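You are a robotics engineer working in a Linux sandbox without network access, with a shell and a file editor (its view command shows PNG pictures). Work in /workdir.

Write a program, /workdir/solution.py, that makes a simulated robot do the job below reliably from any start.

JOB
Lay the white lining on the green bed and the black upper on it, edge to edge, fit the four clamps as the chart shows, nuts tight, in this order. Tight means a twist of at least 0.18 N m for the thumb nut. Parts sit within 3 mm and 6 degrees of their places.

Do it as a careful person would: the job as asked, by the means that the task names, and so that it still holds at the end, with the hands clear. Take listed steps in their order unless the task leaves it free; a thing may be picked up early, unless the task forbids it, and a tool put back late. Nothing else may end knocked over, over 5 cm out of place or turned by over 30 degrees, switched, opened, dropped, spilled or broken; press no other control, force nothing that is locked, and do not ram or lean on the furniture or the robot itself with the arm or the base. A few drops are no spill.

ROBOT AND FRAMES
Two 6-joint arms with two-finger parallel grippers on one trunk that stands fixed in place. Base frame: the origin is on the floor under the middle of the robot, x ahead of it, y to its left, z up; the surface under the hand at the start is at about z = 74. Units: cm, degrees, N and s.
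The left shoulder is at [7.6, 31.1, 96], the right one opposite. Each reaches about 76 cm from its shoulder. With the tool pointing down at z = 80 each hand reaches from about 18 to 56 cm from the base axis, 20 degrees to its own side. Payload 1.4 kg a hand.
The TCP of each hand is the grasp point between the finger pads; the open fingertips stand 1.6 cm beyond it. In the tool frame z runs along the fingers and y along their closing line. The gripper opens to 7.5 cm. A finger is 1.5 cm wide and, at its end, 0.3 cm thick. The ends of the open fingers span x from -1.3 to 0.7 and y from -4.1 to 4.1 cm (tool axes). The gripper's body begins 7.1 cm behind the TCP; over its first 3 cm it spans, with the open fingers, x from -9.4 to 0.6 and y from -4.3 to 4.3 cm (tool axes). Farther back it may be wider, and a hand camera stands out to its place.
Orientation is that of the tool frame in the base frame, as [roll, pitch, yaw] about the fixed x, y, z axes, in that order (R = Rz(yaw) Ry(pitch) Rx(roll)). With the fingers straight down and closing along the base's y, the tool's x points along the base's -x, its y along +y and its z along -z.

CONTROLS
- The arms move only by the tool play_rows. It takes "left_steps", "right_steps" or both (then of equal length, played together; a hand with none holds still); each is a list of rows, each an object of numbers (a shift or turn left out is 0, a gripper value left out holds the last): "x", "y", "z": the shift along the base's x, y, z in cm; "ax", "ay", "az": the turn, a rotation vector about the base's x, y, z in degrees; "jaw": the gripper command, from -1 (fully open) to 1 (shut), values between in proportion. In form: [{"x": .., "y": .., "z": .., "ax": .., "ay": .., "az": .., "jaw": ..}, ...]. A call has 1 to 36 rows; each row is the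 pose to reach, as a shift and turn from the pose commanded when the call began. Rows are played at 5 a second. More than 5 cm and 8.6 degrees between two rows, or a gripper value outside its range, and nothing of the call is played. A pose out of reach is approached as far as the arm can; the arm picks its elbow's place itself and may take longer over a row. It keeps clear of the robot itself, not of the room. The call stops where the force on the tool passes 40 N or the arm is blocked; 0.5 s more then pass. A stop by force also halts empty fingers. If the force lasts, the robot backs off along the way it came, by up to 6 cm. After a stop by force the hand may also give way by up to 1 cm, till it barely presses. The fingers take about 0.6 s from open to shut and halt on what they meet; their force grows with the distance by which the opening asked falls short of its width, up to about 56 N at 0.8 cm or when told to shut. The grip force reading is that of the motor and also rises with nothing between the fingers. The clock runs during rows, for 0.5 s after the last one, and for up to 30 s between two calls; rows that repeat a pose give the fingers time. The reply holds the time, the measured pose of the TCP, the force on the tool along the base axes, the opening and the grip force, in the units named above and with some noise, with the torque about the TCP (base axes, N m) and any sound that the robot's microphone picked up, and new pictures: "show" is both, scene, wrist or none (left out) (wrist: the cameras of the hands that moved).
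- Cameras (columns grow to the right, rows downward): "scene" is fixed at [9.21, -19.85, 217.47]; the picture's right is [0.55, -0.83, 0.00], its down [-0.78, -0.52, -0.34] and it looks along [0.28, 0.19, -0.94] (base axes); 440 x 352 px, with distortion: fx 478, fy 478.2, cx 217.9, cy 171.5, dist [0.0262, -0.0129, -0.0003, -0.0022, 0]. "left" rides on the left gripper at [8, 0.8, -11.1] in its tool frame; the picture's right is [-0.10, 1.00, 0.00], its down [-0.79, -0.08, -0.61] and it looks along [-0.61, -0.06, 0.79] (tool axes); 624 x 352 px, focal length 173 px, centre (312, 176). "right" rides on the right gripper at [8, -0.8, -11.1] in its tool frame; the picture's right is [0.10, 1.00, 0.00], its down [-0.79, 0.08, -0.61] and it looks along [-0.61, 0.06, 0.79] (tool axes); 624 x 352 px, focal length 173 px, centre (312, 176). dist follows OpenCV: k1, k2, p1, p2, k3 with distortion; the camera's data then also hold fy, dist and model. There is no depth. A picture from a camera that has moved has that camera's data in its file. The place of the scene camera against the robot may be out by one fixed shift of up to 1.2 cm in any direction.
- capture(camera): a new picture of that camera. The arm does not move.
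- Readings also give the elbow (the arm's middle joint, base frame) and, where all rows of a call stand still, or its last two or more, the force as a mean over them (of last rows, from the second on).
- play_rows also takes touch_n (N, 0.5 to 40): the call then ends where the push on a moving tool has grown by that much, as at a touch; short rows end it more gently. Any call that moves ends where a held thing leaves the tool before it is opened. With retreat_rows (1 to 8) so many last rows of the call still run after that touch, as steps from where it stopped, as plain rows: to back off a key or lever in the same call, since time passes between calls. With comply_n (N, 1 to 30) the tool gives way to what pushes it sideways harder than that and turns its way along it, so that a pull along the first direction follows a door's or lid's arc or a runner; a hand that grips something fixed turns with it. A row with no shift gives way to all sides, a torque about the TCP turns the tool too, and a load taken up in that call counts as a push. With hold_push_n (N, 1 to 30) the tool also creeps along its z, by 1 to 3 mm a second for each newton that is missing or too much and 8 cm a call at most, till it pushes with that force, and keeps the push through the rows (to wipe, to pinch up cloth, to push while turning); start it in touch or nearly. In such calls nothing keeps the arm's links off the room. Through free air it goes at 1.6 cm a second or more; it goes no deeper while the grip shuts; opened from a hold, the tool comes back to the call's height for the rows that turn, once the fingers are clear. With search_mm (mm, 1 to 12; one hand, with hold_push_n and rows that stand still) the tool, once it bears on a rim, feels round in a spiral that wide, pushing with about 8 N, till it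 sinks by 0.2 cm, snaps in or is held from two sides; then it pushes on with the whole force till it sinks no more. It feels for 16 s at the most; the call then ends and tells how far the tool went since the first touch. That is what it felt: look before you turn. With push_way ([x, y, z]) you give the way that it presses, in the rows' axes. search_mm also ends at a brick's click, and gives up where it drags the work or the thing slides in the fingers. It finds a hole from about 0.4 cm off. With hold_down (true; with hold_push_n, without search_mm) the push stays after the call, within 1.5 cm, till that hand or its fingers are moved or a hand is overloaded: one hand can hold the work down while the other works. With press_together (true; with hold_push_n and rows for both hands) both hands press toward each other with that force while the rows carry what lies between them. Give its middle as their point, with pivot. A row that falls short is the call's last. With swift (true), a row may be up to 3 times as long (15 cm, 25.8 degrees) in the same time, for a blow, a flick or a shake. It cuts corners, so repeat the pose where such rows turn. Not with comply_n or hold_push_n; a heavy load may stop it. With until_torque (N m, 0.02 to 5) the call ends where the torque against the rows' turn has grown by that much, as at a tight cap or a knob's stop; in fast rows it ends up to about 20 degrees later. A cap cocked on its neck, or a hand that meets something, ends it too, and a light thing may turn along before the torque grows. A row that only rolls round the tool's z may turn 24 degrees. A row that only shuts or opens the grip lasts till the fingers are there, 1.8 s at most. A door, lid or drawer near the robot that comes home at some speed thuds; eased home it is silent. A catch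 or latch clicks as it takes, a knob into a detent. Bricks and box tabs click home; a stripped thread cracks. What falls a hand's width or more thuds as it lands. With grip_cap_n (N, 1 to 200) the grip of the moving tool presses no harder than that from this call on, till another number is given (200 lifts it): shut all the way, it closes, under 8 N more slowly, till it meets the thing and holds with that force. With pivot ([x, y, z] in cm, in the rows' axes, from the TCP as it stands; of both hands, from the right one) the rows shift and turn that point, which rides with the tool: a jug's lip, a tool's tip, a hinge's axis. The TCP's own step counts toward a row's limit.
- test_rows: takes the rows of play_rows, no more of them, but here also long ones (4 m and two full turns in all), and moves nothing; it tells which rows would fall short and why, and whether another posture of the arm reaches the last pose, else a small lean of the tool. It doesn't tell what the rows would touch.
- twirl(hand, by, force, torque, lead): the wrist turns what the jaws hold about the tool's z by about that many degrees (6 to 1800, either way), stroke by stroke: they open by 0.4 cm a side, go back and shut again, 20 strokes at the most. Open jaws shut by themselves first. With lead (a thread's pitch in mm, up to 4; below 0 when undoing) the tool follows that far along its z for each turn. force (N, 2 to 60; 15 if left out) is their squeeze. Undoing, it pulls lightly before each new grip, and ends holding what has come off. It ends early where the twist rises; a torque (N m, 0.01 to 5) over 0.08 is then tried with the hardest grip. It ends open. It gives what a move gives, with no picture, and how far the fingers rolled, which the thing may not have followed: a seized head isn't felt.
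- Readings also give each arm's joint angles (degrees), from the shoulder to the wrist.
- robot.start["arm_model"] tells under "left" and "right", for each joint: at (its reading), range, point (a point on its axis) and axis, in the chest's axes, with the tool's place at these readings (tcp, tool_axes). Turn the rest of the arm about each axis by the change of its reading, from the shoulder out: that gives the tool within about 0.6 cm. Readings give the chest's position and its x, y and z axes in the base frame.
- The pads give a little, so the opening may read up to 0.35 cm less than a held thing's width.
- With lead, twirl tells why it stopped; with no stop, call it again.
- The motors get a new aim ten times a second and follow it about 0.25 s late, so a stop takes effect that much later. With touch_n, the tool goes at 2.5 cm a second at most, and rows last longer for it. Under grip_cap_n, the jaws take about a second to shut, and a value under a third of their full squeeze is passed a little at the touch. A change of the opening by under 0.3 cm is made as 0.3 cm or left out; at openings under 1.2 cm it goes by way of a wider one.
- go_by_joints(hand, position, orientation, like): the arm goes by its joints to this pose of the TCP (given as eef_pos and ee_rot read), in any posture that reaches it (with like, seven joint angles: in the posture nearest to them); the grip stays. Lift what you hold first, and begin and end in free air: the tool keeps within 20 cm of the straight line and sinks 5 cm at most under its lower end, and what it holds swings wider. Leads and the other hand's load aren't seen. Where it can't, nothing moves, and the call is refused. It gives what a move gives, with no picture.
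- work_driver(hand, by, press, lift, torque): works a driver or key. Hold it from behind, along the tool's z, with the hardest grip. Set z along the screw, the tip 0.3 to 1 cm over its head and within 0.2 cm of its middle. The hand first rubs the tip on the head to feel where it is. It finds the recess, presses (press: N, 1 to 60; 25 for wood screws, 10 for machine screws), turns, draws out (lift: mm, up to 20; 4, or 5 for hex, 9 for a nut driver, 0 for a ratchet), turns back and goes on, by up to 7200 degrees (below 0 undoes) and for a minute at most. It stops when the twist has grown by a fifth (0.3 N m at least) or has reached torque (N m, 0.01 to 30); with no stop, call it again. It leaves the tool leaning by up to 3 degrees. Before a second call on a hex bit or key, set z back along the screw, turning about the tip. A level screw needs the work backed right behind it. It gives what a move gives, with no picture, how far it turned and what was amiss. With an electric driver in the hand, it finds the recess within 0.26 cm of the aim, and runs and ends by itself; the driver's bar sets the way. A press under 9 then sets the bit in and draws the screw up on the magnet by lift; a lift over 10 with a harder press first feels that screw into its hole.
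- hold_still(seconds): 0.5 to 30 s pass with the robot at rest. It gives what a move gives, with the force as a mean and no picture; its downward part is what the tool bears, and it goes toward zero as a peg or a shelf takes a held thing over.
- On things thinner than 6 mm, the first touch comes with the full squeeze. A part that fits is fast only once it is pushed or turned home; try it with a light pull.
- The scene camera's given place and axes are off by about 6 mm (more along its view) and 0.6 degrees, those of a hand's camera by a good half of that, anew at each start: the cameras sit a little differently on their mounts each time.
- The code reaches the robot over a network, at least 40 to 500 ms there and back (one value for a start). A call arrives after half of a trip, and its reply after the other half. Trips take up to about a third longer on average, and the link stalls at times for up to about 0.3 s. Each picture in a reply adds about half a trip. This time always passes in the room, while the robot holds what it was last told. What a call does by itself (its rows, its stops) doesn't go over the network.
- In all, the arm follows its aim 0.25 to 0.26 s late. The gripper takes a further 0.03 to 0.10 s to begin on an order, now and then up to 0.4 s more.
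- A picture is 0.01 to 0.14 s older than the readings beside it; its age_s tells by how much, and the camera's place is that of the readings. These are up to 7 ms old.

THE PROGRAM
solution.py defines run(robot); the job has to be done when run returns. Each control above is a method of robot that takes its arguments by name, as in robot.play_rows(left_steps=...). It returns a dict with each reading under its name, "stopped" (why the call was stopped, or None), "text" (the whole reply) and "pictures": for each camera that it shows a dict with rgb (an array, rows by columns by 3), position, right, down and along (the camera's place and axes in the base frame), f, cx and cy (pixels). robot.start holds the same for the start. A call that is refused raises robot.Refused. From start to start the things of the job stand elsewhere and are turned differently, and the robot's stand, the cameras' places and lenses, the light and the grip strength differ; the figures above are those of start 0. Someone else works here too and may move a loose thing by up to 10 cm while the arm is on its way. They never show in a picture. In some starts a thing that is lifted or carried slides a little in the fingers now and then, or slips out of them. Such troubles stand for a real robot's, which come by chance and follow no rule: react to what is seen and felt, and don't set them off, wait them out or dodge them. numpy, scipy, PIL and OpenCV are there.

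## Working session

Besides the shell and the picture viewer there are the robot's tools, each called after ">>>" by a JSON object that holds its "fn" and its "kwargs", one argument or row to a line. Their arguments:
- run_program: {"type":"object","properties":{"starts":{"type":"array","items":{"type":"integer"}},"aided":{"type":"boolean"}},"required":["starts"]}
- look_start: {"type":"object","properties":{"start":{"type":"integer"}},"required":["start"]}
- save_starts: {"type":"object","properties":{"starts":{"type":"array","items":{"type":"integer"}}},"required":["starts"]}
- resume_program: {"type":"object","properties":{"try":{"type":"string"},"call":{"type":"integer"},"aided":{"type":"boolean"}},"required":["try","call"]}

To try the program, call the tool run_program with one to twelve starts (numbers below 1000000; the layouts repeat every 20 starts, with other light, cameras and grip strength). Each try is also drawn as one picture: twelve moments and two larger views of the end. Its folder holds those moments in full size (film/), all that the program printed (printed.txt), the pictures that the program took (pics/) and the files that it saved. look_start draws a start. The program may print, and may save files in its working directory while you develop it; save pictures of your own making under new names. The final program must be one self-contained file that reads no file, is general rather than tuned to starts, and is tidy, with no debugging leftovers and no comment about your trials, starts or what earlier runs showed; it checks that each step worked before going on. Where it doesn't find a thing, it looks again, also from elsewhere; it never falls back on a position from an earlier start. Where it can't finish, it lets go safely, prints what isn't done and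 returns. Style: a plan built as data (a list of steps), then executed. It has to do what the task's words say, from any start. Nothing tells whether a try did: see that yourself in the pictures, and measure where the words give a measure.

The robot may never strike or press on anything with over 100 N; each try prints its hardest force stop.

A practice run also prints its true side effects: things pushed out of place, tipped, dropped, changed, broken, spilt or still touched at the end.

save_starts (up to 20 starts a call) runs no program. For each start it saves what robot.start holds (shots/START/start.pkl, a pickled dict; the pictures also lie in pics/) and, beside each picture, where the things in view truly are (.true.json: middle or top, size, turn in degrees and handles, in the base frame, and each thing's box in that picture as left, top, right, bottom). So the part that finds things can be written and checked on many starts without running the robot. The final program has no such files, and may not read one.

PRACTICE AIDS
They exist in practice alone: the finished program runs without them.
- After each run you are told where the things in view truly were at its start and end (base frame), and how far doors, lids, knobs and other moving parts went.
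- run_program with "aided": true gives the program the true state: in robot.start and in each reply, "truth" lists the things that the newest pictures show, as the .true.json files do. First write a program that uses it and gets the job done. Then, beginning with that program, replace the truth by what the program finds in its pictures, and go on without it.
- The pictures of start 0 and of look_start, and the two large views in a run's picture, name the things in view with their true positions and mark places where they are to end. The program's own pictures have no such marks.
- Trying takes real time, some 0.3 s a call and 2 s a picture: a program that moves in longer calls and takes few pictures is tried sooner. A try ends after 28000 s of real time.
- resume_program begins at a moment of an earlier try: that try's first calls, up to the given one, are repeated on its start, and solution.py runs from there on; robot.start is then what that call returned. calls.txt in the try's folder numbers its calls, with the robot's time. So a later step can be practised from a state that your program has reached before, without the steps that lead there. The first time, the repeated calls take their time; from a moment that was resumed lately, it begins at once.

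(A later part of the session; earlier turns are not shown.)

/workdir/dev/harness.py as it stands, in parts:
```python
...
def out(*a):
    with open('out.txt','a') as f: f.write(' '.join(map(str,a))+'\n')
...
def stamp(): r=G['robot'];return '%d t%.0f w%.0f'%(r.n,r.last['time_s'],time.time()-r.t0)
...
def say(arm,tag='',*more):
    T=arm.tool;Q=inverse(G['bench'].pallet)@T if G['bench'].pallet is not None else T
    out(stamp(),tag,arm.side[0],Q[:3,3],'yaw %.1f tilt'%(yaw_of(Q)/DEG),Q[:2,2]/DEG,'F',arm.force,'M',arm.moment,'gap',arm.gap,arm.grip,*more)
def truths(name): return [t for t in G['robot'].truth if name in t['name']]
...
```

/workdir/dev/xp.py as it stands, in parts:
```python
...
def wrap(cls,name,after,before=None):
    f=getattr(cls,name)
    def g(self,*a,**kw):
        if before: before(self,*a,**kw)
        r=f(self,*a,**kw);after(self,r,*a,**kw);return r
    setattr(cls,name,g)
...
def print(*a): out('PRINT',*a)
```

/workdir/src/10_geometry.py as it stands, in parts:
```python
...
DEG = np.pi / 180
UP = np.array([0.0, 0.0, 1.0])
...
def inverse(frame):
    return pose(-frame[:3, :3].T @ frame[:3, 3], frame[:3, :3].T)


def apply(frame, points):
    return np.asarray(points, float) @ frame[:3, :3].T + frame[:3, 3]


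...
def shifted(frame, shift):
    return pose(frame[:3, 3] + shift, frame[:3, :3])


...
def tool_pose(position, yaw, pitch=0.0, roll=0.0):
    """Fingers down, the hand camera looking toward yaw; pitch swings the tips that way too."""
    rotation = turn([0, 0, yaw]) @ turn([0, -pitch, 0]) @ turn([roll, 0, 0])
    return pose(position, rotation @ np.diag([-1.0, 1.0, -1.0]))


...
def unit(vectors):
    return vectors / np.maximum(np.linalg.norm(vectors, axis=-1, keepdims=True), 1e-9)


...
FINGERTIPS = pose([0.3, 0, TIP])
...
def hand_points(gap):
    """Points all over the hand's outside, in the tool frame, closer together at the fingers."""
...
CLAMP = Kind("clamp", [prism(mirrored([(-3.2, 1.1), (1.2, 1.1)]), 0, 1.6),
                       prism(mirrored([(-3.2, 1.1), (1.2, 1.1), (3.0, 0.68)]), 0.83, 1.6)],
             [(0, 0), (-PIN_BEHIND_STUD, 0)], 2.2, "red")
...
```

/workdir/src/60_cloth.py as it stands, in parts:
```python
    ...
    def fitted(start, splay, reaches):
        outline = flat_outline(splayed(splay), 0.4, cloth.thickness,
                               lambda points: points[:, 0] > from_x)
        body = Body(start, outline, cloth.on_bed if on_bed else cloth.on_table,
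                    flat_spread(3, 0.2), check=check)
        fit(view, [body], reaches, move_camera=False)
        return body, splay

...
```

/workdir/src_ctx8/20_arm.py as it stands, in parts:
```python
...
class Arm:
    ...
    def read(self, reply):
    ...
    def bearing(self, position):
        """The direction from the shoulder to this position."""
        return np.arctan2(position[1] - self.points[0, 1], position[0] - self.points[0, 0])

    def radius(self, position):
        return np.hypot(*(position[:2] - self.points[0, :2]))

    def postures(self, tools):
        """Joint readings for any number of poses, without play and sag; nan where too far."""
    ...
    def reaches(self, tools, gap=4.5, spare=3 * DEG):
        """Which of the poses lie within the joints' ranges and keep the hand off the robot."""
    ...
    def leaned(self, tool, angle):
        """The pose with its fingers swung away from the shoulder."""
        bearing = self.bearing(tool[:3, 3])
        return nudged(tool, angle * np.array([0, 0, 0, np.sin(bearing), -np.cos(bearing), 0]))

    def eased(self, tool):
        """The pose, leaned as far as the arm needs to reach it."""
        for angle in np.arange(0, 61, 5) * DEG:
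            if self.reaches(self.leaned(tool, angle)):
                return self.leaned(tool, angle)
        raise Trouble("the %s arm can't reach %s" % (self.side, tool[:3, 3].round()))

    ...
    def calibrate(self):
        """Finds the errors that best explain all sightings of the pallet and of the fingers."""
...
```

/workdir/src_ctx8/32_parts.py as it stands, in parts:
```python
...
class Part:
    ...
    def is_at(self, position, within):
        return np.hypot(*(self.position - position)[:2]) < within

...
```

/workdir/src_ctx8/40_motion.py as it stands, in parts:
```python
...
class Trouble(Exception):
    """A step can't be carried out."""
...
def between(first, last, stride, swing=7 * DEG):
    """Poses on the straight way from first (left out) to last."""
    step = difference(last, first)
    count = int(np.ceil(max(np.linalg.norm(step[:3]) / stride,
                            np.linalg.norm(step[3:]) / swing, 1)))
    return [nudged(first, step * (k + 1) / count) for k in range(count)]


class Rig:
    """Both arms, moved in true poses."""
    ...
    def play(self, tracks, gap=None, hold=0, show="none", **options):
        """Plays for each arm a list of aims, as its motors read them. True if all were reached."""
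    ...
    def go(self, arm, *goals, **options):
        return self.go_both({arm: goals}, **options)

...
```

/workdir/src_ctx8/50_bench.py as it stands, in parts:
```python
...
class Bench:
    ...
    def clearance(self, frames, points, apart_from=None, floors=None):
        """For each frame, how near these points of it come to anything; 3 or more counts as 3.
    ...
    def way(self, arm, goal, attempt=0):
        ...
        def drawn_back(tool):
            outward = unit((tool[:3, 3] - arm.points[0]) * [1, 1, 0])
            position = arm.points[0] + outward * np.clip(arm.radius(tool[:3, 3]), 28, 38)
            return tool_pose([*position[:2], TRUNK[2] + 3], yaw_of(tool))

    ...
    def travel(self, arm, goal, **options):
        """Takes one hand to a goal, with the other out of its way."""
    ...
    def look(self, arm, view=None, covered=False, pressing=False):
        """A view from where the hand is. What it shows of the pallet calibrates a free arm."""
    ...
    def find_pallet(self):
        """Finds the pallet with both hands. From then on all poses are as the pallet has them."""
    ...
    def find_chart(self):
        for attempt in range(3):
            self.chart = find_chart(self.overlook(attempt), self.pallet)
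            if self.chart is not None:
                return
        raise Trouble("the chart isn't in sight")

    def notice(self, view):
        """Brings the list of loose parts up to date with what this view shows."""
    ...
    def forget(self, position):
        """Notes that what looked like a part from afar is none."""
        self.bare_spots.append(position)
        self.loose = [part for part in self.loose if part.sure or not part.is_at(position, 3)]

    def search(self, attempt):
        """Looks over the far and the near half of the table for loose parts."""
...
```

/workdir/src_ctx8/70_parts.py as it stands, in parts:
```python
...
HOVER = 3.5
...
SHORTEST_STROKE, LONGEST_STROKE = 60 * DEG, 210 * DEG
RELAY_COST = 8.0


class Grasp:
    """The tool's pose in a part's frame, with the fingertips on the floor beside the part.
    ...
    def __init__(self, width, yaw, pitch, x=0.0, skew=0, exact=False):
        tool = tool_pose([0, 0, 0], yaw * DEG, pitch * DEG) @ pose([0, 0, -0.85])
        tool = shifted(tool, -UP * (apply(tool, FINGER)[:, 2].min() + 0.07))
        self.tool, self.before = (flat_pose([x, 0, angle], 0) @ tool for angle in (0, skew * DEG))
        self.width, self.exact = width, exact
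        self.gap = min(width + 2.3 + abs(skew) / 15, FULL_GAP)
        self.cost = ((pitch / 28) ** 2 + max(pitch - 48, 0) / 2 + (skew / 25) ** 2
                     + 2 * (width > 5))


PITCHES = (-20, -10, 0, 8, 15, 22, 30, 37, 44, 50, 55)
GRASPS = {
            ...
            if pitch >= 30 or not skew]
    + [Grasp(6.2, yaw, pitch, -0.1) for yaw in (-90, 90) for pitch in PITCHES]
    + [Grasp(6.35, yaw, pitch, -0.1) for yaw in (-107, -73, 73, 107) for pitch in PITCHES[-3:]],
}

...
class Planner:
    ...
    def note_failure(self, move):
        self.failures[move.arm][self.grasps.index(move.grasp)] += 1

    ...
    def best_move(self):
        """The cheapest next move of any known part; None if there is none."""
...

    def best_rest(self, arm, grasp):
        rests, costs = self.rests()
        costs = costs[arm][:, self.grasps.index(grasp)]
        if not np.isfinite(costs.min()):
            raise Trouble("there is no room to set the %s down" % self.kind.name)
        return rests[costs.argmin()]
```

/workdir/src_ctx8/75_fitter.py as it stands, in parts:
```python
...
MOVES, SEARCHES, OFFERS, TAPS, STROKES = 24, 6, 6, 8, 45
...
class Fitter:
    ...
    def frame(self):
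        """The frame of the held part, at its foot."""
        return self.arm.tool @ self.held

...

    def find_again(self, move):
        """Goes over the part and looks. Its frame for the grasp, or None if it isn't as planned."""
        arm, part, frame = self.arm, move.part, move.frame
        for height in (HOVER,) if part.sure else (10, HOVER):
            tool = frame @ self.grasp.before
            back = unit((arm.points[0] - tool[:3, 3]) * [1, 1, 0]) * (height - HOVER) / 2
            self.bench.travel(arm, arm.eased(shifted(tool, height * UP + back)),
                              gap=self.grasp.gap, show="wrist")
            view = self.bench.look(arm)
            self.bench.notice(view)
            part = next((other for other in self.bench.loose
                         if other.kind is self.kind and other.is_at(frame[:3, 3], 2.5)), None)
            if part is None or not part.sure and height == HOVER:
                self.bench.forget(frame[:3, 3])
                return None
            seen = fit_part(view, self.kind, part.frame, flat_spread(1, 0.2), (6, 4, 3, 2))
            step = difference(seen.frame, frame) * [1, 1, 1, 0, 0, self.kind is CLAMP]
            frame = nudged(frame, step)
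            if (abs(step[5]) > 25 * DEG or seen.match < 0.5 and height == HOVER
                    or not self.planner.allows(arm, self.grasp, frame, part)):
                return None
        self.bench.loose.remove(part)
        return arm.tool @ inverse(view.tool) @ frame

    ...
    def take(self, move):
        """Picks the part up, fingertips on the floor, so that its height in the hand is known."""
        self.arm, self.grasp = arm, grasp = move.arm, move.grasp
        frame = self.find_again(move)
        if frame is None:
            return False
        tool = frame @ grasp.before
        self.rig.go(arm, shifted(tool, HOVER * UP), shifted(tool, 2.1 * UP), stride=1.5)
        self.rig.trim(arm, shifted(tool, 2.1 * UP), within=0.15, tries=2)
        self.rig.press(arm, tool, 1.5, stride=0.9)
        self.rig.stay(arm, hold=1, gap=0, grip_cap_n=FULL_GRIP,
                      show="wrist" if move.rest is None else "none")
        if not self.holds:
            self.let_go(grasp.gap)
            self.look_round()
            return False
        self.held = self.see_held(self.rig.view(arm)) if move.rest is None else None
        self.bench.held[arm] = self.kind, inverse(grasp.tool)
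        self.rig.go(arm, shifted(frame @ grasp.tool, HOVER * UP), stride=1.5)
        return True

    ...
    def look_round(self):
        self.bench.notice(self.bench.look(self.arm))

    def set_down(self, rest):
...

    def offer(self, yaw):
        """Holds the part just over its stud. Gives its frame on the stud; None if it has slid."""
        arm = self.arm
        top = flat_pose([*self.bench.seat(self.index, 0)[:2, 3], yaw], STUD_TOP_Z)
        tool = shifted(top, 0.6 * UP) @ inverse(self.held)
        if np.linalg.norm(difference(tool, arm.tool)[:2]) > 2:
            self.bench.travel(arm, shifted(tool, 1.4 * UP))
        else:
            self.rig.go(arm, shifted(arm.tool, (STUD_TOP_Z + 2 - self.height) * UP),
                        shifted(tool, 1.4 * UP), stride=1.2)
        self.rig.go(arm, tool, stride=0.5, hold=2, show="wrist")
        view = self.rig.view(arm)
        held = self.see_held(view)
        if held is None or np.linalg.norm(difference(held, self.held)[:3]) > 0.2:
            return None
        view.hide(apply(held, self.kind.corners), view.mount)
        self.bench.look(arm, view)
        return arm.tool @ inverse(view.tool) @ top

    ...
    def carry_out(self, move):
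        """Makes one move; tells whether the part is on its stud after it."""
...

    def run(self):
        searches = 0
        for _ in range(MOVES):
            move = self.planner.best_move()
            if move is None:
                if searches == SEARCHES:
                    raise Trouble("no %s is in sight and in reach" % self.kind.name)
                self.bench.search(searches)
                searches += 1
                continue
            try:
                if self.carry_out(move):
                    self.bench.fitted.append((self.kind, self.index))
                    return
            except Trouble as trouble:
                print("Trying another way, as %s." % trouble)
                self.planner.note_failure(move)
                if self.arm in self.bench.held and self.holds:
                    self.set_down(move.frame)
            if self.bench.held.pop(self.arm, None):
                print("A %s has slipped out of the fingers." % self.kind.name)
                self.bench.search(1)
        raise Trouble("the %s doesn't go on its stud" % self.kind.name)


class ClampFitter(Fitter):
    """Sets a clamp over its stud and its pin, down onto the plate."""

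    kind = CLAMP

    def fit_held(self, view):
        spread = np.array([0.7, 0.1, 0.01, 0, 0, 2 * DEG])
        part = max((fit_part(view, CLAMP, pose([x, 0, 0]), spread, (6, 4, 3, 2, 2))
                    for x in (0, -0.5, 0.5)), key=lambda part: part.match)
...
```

```bash
cd /workdir
for f in runs/05[678]_*/out.txt; do awk '/MOVE/{m=$3} /TAKE/{print m,$5,($6>0.5?"ok":"LOST")}' $f; done | grep -v "^y-\?0p[0-9]* True ok\|^y180p[0-9]* True ok" | sort | uniq -c | tr '\n' ';'
python3 - <<'EOF'
p='src/70_parts.py';s=open(p).read()
s=s.replace("PITCHES = (-20, -10, 0, 8, 15, 22, 30, 37, 44, 50, 55)","PITCHES = (-20, -10, 0, 8, 15, 22, 30, 37, 44)")
s=s.replace('''    + [Grasp(6.2, yaw, pitch, -0.1) for yaw in (-90, 90) for pitch in PITCHES]
    + [Grasp(6.35, yaw, pitch, -0.1) for yaw in (-107, -73, 73, 107) for pitch in PITCHES[-3:]],
''','''    + [Grasp(6.2, yaw, pitch, -0.1) for yaw in (-90, 90) for pitch in PITCHES if pitch < 30],
''')
s=s.replace('''        self.cost = ((pitch / 28) ** 2 + max(pitch - 48, 0) / 2 + (skew / 25) ** 2
                     + 2 * (width > 5))''','''        self.cost = (pitch / 28) ** 2 + (skew / 25) ** 2 + 2 * (width > 5)''')
s=s.replace("RELAY_COST = 8.0\n","RELAY_COST = 8.0\nRAKE = 9.0\n")
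s=s.replace('''    def best_rest(self''','''    def raking(self, arm, part):
        """The hand on its side, its shut fingertips on the part's top; None if that is too far."""
        spot = apply(part.frame, [-0.7 * (self.kind is CLAMP), 0, self.kind.height])
        outward = arm.outward(spot)
        for lean in np.arange(0, 66, 5) * DEG:
            for yaw in arm.bearing(spot) + np.array([90, -90]) * DEG * arm.sign:
                tool = arm.leaned(tool_pose(spot + 0.6 * outward, yaw), lean) @ inverse(FINGERTIPS)
                tools = np.array([shifted(tool, shift) for shift in
                                  (outward, HOVER * UP + outward, -RAKE * outward)])
                if (arm.reaches(tools, 0).all()
                        and self.bench.clearance(tools, hand_points(0), part).min() > 0.7):
                    return tool

    def best_rest(self''')
open(p,'w').write(s)
p='src/20_arm.py';s=open(p).read()
s=s.replace('''    def radius(self, position):''','''    def outward(self, position):
        return unit((position - self.points[0]) * [1, 1, 0])

    def radius(self, position):''')
open(p,'w').write(s)
p='src/50_bench.py';s=open(p).read()
s=s.replace('''            outward = unit((tool[:3, 3] - arm.points[0]) * [1, 1, 0])
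            position = arm.points[0] + outward * np.clip(arm.radius(tool[:3, 3]), 28, 38)
''','''            radius = np.clip(arm.radius(tool[:3, 3]), 28, 38)
            position = arm.points[0] + radius * arm.outward(tool[:3, 3])
''')
open(p,'w').write(s)
p='src/75_fitter.py';s=open(p).read()
s=s.replace('''            back = unit((arm.points[0] - tool[:3, 3]) * [1, 1, 0]) * (height - HOVER) / 2
''','''            back = arm.outward(tool[:3, 3]) * (HOVER - height) / 2
''')
s=s.replace('''            self.bench.notice(view)
            part = next((other for other in self.bench.loose
                         if other.kind is self.kind and other.is_at(frame[:3, 3], 2.5)), None)
''','''            part = self.recognise(view, frame[:3, 3])
''')
s=s.replace('''    def find_again(self, move):''','''    def recognise(self, view, position):
        """The loose part at this position, with what the view adds to it; None if it is gone."""
        self.bench.notice(view)
        return next((part for part in self.bench.loose
                     if part.kind is self.kind and part.is_at(position, 2.5)), None)

    def find_again(self, move):''')
s=s.replace("self.rig.go(arm, shifted(frame @ grasp.tool, HOVER * UP), stride=1.5)","self.rig.go(arm, shifted(tool, HOVER * UP), stride=1.5)")
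s=s.replace('''    def offer(self, yaw):''','''    def rake(self, part):
        """Draws a part that no grasp reaches nearer, under the fingertips. Tells if it tried."""
        self.arm = arm = min(self.bench.arms, key=lambda arm: arm.radius(part.position))
        tool, outward = self.planner.raking(arm, part), arm.outward(part.position)
        if tool is None:
            return False
        self.bench.travel(arm, arm.eased(shifted(tool, 7 * UP - 3 * outward)), gap=0, show="wrist")
        view = self.bench.look(arm)
        seen = self.recognise(view, part.position)
        if seen is None or not seen.sure:
            self.bench.forget(part.position)
            return True
        tool = self.planner.raking(arm, seen)
        if tool is not None:
            tool = arm.tool @ inverse(view.tool) @ tool
            self.rig.go(arm, shifted(tool, 2.5 * UP), shifted(tool, UP), stride=1.5)
            self.rig.press(arm, tool, 1.5)
            self.rig.play({arm: between(arm.aim, shifted(arm.aim, -RAKE * outward), 0.7)})
            self.rig.relax(arm)
            self.rig.go(arm, *(shifted(arm.tool, z * UP) for z in (2, 7)), stride=2, show="wrist")
            self.bench.loose.remove(seen)
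            self.look_round()
        return True

    def offer(self, yaw):''')
a=s.index('    def run(self):');b=s.index('class ClampFitter')
s=s[:a]+'''    def recover(self, trouble):
        """Gets the hand free after a move that it couldn't finish."""
        print("Trying another way, as %s." % trouble)
        if self.arm in self.bench.held and self.holds:
            self.set_down(self.planner.best_rest(self.arm, self.grasp))

    def run(self):
        searches = 0
        for _ in range(MOVES):
            move = self.planner.best_move()
            try:
                if move is not None and self.carry_out(move):
                    self.bench.fitted.append((self.kind, self.index))
                    return
                parts = [part for part in self.bench.loose if part.kind is self.kind]
                if move is None and not any(self.rake(part) for part in parts):
                    if searches == SEARCHES:
                        break
                    self.bench.search(searches)
                    searches += 1
            except Trouble as trouble:
                if move is not None:
                    self.planner.note_failure(move)
                self.recover(trouble)
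            if self.bench.held.pop(self.arm, None):
                print("A %s has slipped out of the fingers." % self.kind.name)
                self.bench.search(1)
        raise Trouble("no %s can be brought onto this stud" % self.kind.name)


'''+s[b:]
open(p,'w').write(s)
EOF
cat >> dev/xp.py <<'EOF'
wrap(Fitter,'rake',lambda s,r,p:out(stamp(),'RAKE',r,(inverse(s.bench.pallet)@p.frame)[:2,3],'true',[(t['centre'],t['yaw']) for t in truths('clamp') if t['centre'][0]>58]))
EOF
cat > dev/x22.py <<'EOF'
def experiment(b,st):
    b.find_pallet();b.find_chart();b.calibrate('left');b.search(0)
    f=ClampFitter(b,2);a=b.arms[0]
    far=max((p for p in b.loose if p.kind is CLAMP and f.planner.raking(a,p) is not None),key=lambda p:a.radius(p.position))
    out('far',far.position,a.radius(far.position),(a.postures(f.planner.raking(a,far))/DEG).round())
    _press=Rig.press
    def press(self,arm,*x,**o):
        r=_press(self,arm,*x,show='wrist',**o);say(arm,'pressed',[(t['centre'],t['yaw']) for t in truths('clamp') if t['centre'][0]>58]);return r
    Rig.press=press
    _relax=Rig.relax
    def relax(self,arm,**o): say(arm,'dragged');return _relax(self,arm,**o)
    Rig.relax=relax
    f.rake(far)
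    out([(p.position,p.sure) for p in b.loose if p.kind is CLAMP])
EOF
cat dev/t_plan.py | head -30
```

```text
      1 y-0p37s-15 False ok;      1 y-0p37s-15 True ok;      1 y-0p50s15 False ok;      1 y-90p30 True ok;      1 y-90p37 True LOST;      2 y107p55 False ok;      1 y180p30s15 True ok;      1 y180p44 False ok;      1 y180p8 False ok;exec(open('/workdir/dev/lib.py').read())
class Fake:
    def __init__(s,kind,frame): s.kind,s.frame,s.sure=kind,frame,True
    position=Part.position;is_at=Part.is_at
class R: pass
def scene(S):
    r=R();r.start=pickle.load(open(f'/workdir/shots/{S}/start.pkl','rb'))
    b=Bench(Rig(r));d={}
    for f in glob.glob(f'/workdir/shots/{S}/pics/*.true.json'):
        j=json.load(open(f)); j=j if isinstance(j,list) else j.get('things',j)
        for t in j: d[(t['name'],tuple(np.round(t['centre'][:2])))]=t
    c=[t for t in d.values() if 'lining' in t['name']][0]['centre'];b.pallet=pose([c[0]+2.5,c[1]-31.48,0])
    b.chart=b.pallet@pose([24,0,74])
    for t in d.values():
        if 'finger clamp' in t['name']: b.loose.append(Fake(CLAMP,true_frame(t)))
        if 'thumb nut' in t['name']: b.loose.append(Fake(NUT,true_frame(t)))
    return b
def gname(g):
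    t=g.tool;return 'y%.0fp%.0f%s'%(yaw_of(t)/DEG,np.arcsin(t[:2,2]@[np.cos(yaw_of(t)),np.sin(yaw_of(t))])/DEG,'' if np.allclose(g.tool,g.before) else 's%.0f'%(wrapped(yaw_of(g.before)-yaw_of(t))/DEG))
if __name__=='__main__':
  for S in map(int,sys.argv[1:]):
    b=scene(S);line='%d '%S;t0=time.time();n=0
    for kind in (CLAMP,NUT):
        for i in (2,3,0,1):
            line+=' |%s%d'%(kind.name[0],i)
            for k in range(4):
                pl=Planner(b,kind,i);m=pl.best_move();n+=1
                if m is None: line+=' NONE';break
                line+=' %s:%s'%(m.arm.side[0],gname(m.grasp));b.loose.remove(m.part)
                if m.rest is None:
```

```bash
cd /workdir; wc -l src/*.py
```

```text
   216 src/10_geometry.py
   271 src/20_arm.py
   270 src/30_vision.py
   180 src/32_parts.py
   184 src/40_motion.py
   251 src/50_bench.py
   290 src/60_cloth.py
   155 src/70_parts.py
   346 src/75_fitter.py
    39 src/90_plan.py
  2202 total
```

```bash
cd /workdir; cat src/70_parts.py
```

```text
# ---------------------------------------------------------------- ways to move a clamp or a nut

HOVER = 3.5
TURNS = np.array([flat_pose([0, 0, yaw], 0) for yaw in np.arange(0, 360, 15) * DEG])
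# Where a part may be set down to be taken anew, in the pallet's frame.
REST_PLACES = [(x, side * y) for side in (1, -1)
               for x, y in ((-3.3, 12.2), (-6, 21.5), (5, 22), (-3, 29), (6, 31))]
SHORTEST_STROKE, LONGEST_STROKE = 60 * DEG, 210 * DEG
RELAY_COST = 8.0
RAKE = 9.0


class Grasp:
    """The tool's pose in a part's frame, with the fingertips on the floor beside the part.

    With a skew, the hand comes in turned by that much and the part swings round as it shuts.
    Only an exact grasp is good for setting the part on its stud.
    """

    def __init__(self, width, yaw, pitch, x=0.0, skew=0, exact=False):
        tool = tool_pose([0, 0, 0], yaw * DEG, pitch * DEG) @ pose([0, 0, -0.85])
        tool = shifted(tool, -UP * (apply(tool, FINGER)[:, 2].min() + 0.07))
        self.tool, self.before = (flat_pose([x, 0, angle], 0) @ tool for angle in (0, skew * DEG))
        self.width, self.exact = width, exact
        self.gap = min(width + 2.3 + abs(skew) / 15, FULL_GAP)
        self.cost = (pitch / 28) ** 2 + (skew / 25) ** 2 + 2 * (width > 5)


PITCHES = (-20, -10, 0, 8, 15, 22, 30, 37, 44)
GRASPS = {
    NUT: [Grasp(NUT.width, 0, pitch, exact=0 <= pitch <= 15) for pitch in PITCHES],
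    CLAMP: [Grasp(CLAMP.width, yaw, pitch, -0.8, skew, exact=pitch <= 30 and not skew)
            for yaw in (0, 180) for pitch in PITCHES for skew in (0, -15, 15, -30, 30)
            if pitch >= 30 or not skew]
    + [Grasp(6.2, yaw, pitch, -0.1) for yaw in (-90, 90) for pitch in PITCHES if pitch < 30],
}


class Move:
    """A part, the arm and the grasp to take it with, and where it rests if not on its stud."""

    def __init__(self, cost, arm, part, frame, grasp, rest):
        self.cost, self.arm, self.part, self.frame = cost, arm, part, frame
        self.grasp, self.rest = grasp, rest


class Planner:
    """Weighs the ways to bring a part to a stud: at once, or set down and taken anew."""

    def __init__(self, bench, kind, index):
        self.bench, self.kind, self.index, self.grasps = bench, kind, index, GRASPS[kind]
        self.hands = np.array([hand_points(grasp.gap) for grasp in self.grasps])
        self.failures = {arm: np.zeros(len(self.grasps)) for arm in bench.arms}

    def note_failure(self, move):
        self.failures[move.arm][self.grasps.index(move.grasp)] += 1

    def costs(self, arm, frames, taking, part=None):
        """What each grasp costs on a part in each of the frames, to take it or to set it down."""
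        tools = frames[:, None] @ [grasp.before if taking else grasp.tool for grasp in self.grasps]
        costs = np.maximum(arm.strain(tools), arm.strain(pose(HOVER * UP) @ tools))
        rows, columns = np.nonzero(np.isfinite(costs))
        room = self.bench.clearance(tools[rows, columns], self.hands[columns], part,
                                    frames[rows, 2, 3])
        costs[rows, columns] += np.where(room > 0.5, 2 * np.maximum(1.5 - room, 0), np.inf)
        return costs + taking * (self.failures[arm] ** 2 + [grasp.cost for grasp in self.grasps])

    def allows(self, arm, grasp, frame, part):
        return np.isfinite(self.costs(arm, frame[None], True, part)[0, self.grasps.index(grasp)])

    def stroke(self, arm, tool):
        """The nut's yaws between which the arm can turn it, greater first, and the strain of it."""
        seat = self.bench.seat(self.index, STUD_TOP_Z)
        yaws = arm.bearing(seat[:3, 3]) + np.arange(110, -111, -5) * DEG
        tools = np.array([flat_pose([*seat[:2, 3], yaw], seat[2, 3]) for yaw in yaws]) @ tool
        strain = arm.strain(tools)
        good = (strain < 0.9) & arm.reaches(pose(2 * UP) @ tools) & arm.reaches(pose(-UP) @ tools)
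        labels = ndimage.label(good)[0]
        run = good & (labels == np.bincount(labels, good).argmax())
        if run.sum() * 5 * DEG <= SHORTEST_STROKE:
            return 0, -SHORTEST_STROKE, np.inf
        return yaws[run][0], max(yaws[run][-1], yaws[run][0] - LONGEST_STROKE), strain[run].mean()

    def seat_costs(self, arm):
        """What it costs with each grasp to set the part on its stud."""
        if self.kind is CLAMP:
            costs = 3 * self.costs(arm, self.bench.seat(self.index, PLATE_Z)[None], False)[0]
        else:
            first, last, strain = np.array([self.stroke(arm, grasp.tool)
                                            for grasp in self.grasps]).T
            costs = 12 * (LONGEST_STROKE / (first - last) - 1 + strain)
        return costs + [grasp.cost if grasp.exact else np.inf for grasp in self.grasps]

    def rests(self):
        """The frames in which a part can rest, and for each arm what each grasp costs there.

        That includes the cost of taking it on from there, by a second rest if need be.
        """
        places = apply(self.bench.pallet, at_height(REST_PLACES, 0))
        frames = np.array([pose([*place[:2], self.bench.floor(place)]) @ TURNS for place in places])
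        frames = frames.reshape(-1, 4, 4)
        room = self.bench.clearance(frames, self.kind.corners, None, frames[:, 2, 3])
        crowding = np.where(room > 0.7, np.maximum(2 - room, 0), np.inf)[:, None]
        arms = self.bench.arms
        taking = {arm: self.costs(arm, frames, True) for arm in arms}
        setting = {arm: self.costs(arm, frames, False) + crowding for arm in arms}
        ahead = seat = {arm: self.seat_costs(arm) for arm in arms}
        for _ in range(2):
            onward = np.min([(taking[arm] + ahead[arm]).min(1) for arm in arms], 0)
            if self.kind is NUT:
                onward = onward.reshape(len(places), -1).min(1).repeat(len(TURNS))
            costs = {arm: RELAY_COST + setting[arm] + onward[:, None] for arm in arms}
            ahead = {arm: np.minimum(seat[arm], costs[arm].min(0)) for arm in arms}
        return frames, costs

    def best_move(self):
        """The cheapest next move of any known part; None if there is none."""
        rests, rest_costs = self.rests()
        moves = []
        for arm in self.bench.arms:
            ahead = np.vstack([self.seat_costs(arm), rest_costs[arm]])
            for part in self.bench.loose:
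                if part.kind is self.kind:
                    frames = part.frame @ (TURNS if self.kind is NUT else TURNS[:1])
                    costs = self.costs(arm, frames, True, part) + ahead.min(0)
                    turned, grasp = np.unravel_index(costs.argmin(), costs.shape)
                    rest = ahead[:, grasp].argmin()
                    far = np.linalg.norm((part.position - self.bench.pallet[:3, 3])[:2]) / 30
                    moves.append(Move(costs.min() + far + 2 * (not part.sure), arm, part,
                                      frames[turned], self.grasps[grasp],
                                      rests[rest - 1] if rest else None))
        return min((move for move in moves if np.isfinite(move.cost)),
                   key=lambda move: move.cost, default=None)

    def raking(self, arm, part):
        """The hand on its side, its shut fingertips on the part's top; None if that is too far."""
        spot = apply(part.frame, [-0.7 * (self.kind is CLAMP), 0, self.kind.height])
        outward = arm.outward(spot)
        for lean in np.arange(0, 66, 5) * DEG:
            for yaw in arm.bearing(spot) + np.array([90, -90]) * DEG * arm.sign:
                tool = arm.leaned(tool_pose(spot + 0.6 * outward, yaw), lean) @ inverse(FINGERTIPS)
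                tools = np.array([shifted(tool, shift) for shift in
                                  (outward, HOVER * UP + outward, -RAKE * outward)])
                if (arm.reaches(tools, 0).all()
                        and self.bench.clearance(tools, hand_points(0), part).min() > 0.7):
                    return tool

    def best_rest(self, arm, grasp):
        rests, costs = self.rests()
        costs = costs[arm][:, self.grasps.index(grasp)]
        if not np.isfinite(costs.min()):
            raise Trouble("there is no room to set the %s down" % self.kind.name)
        return rests[costs.argmin()]
```

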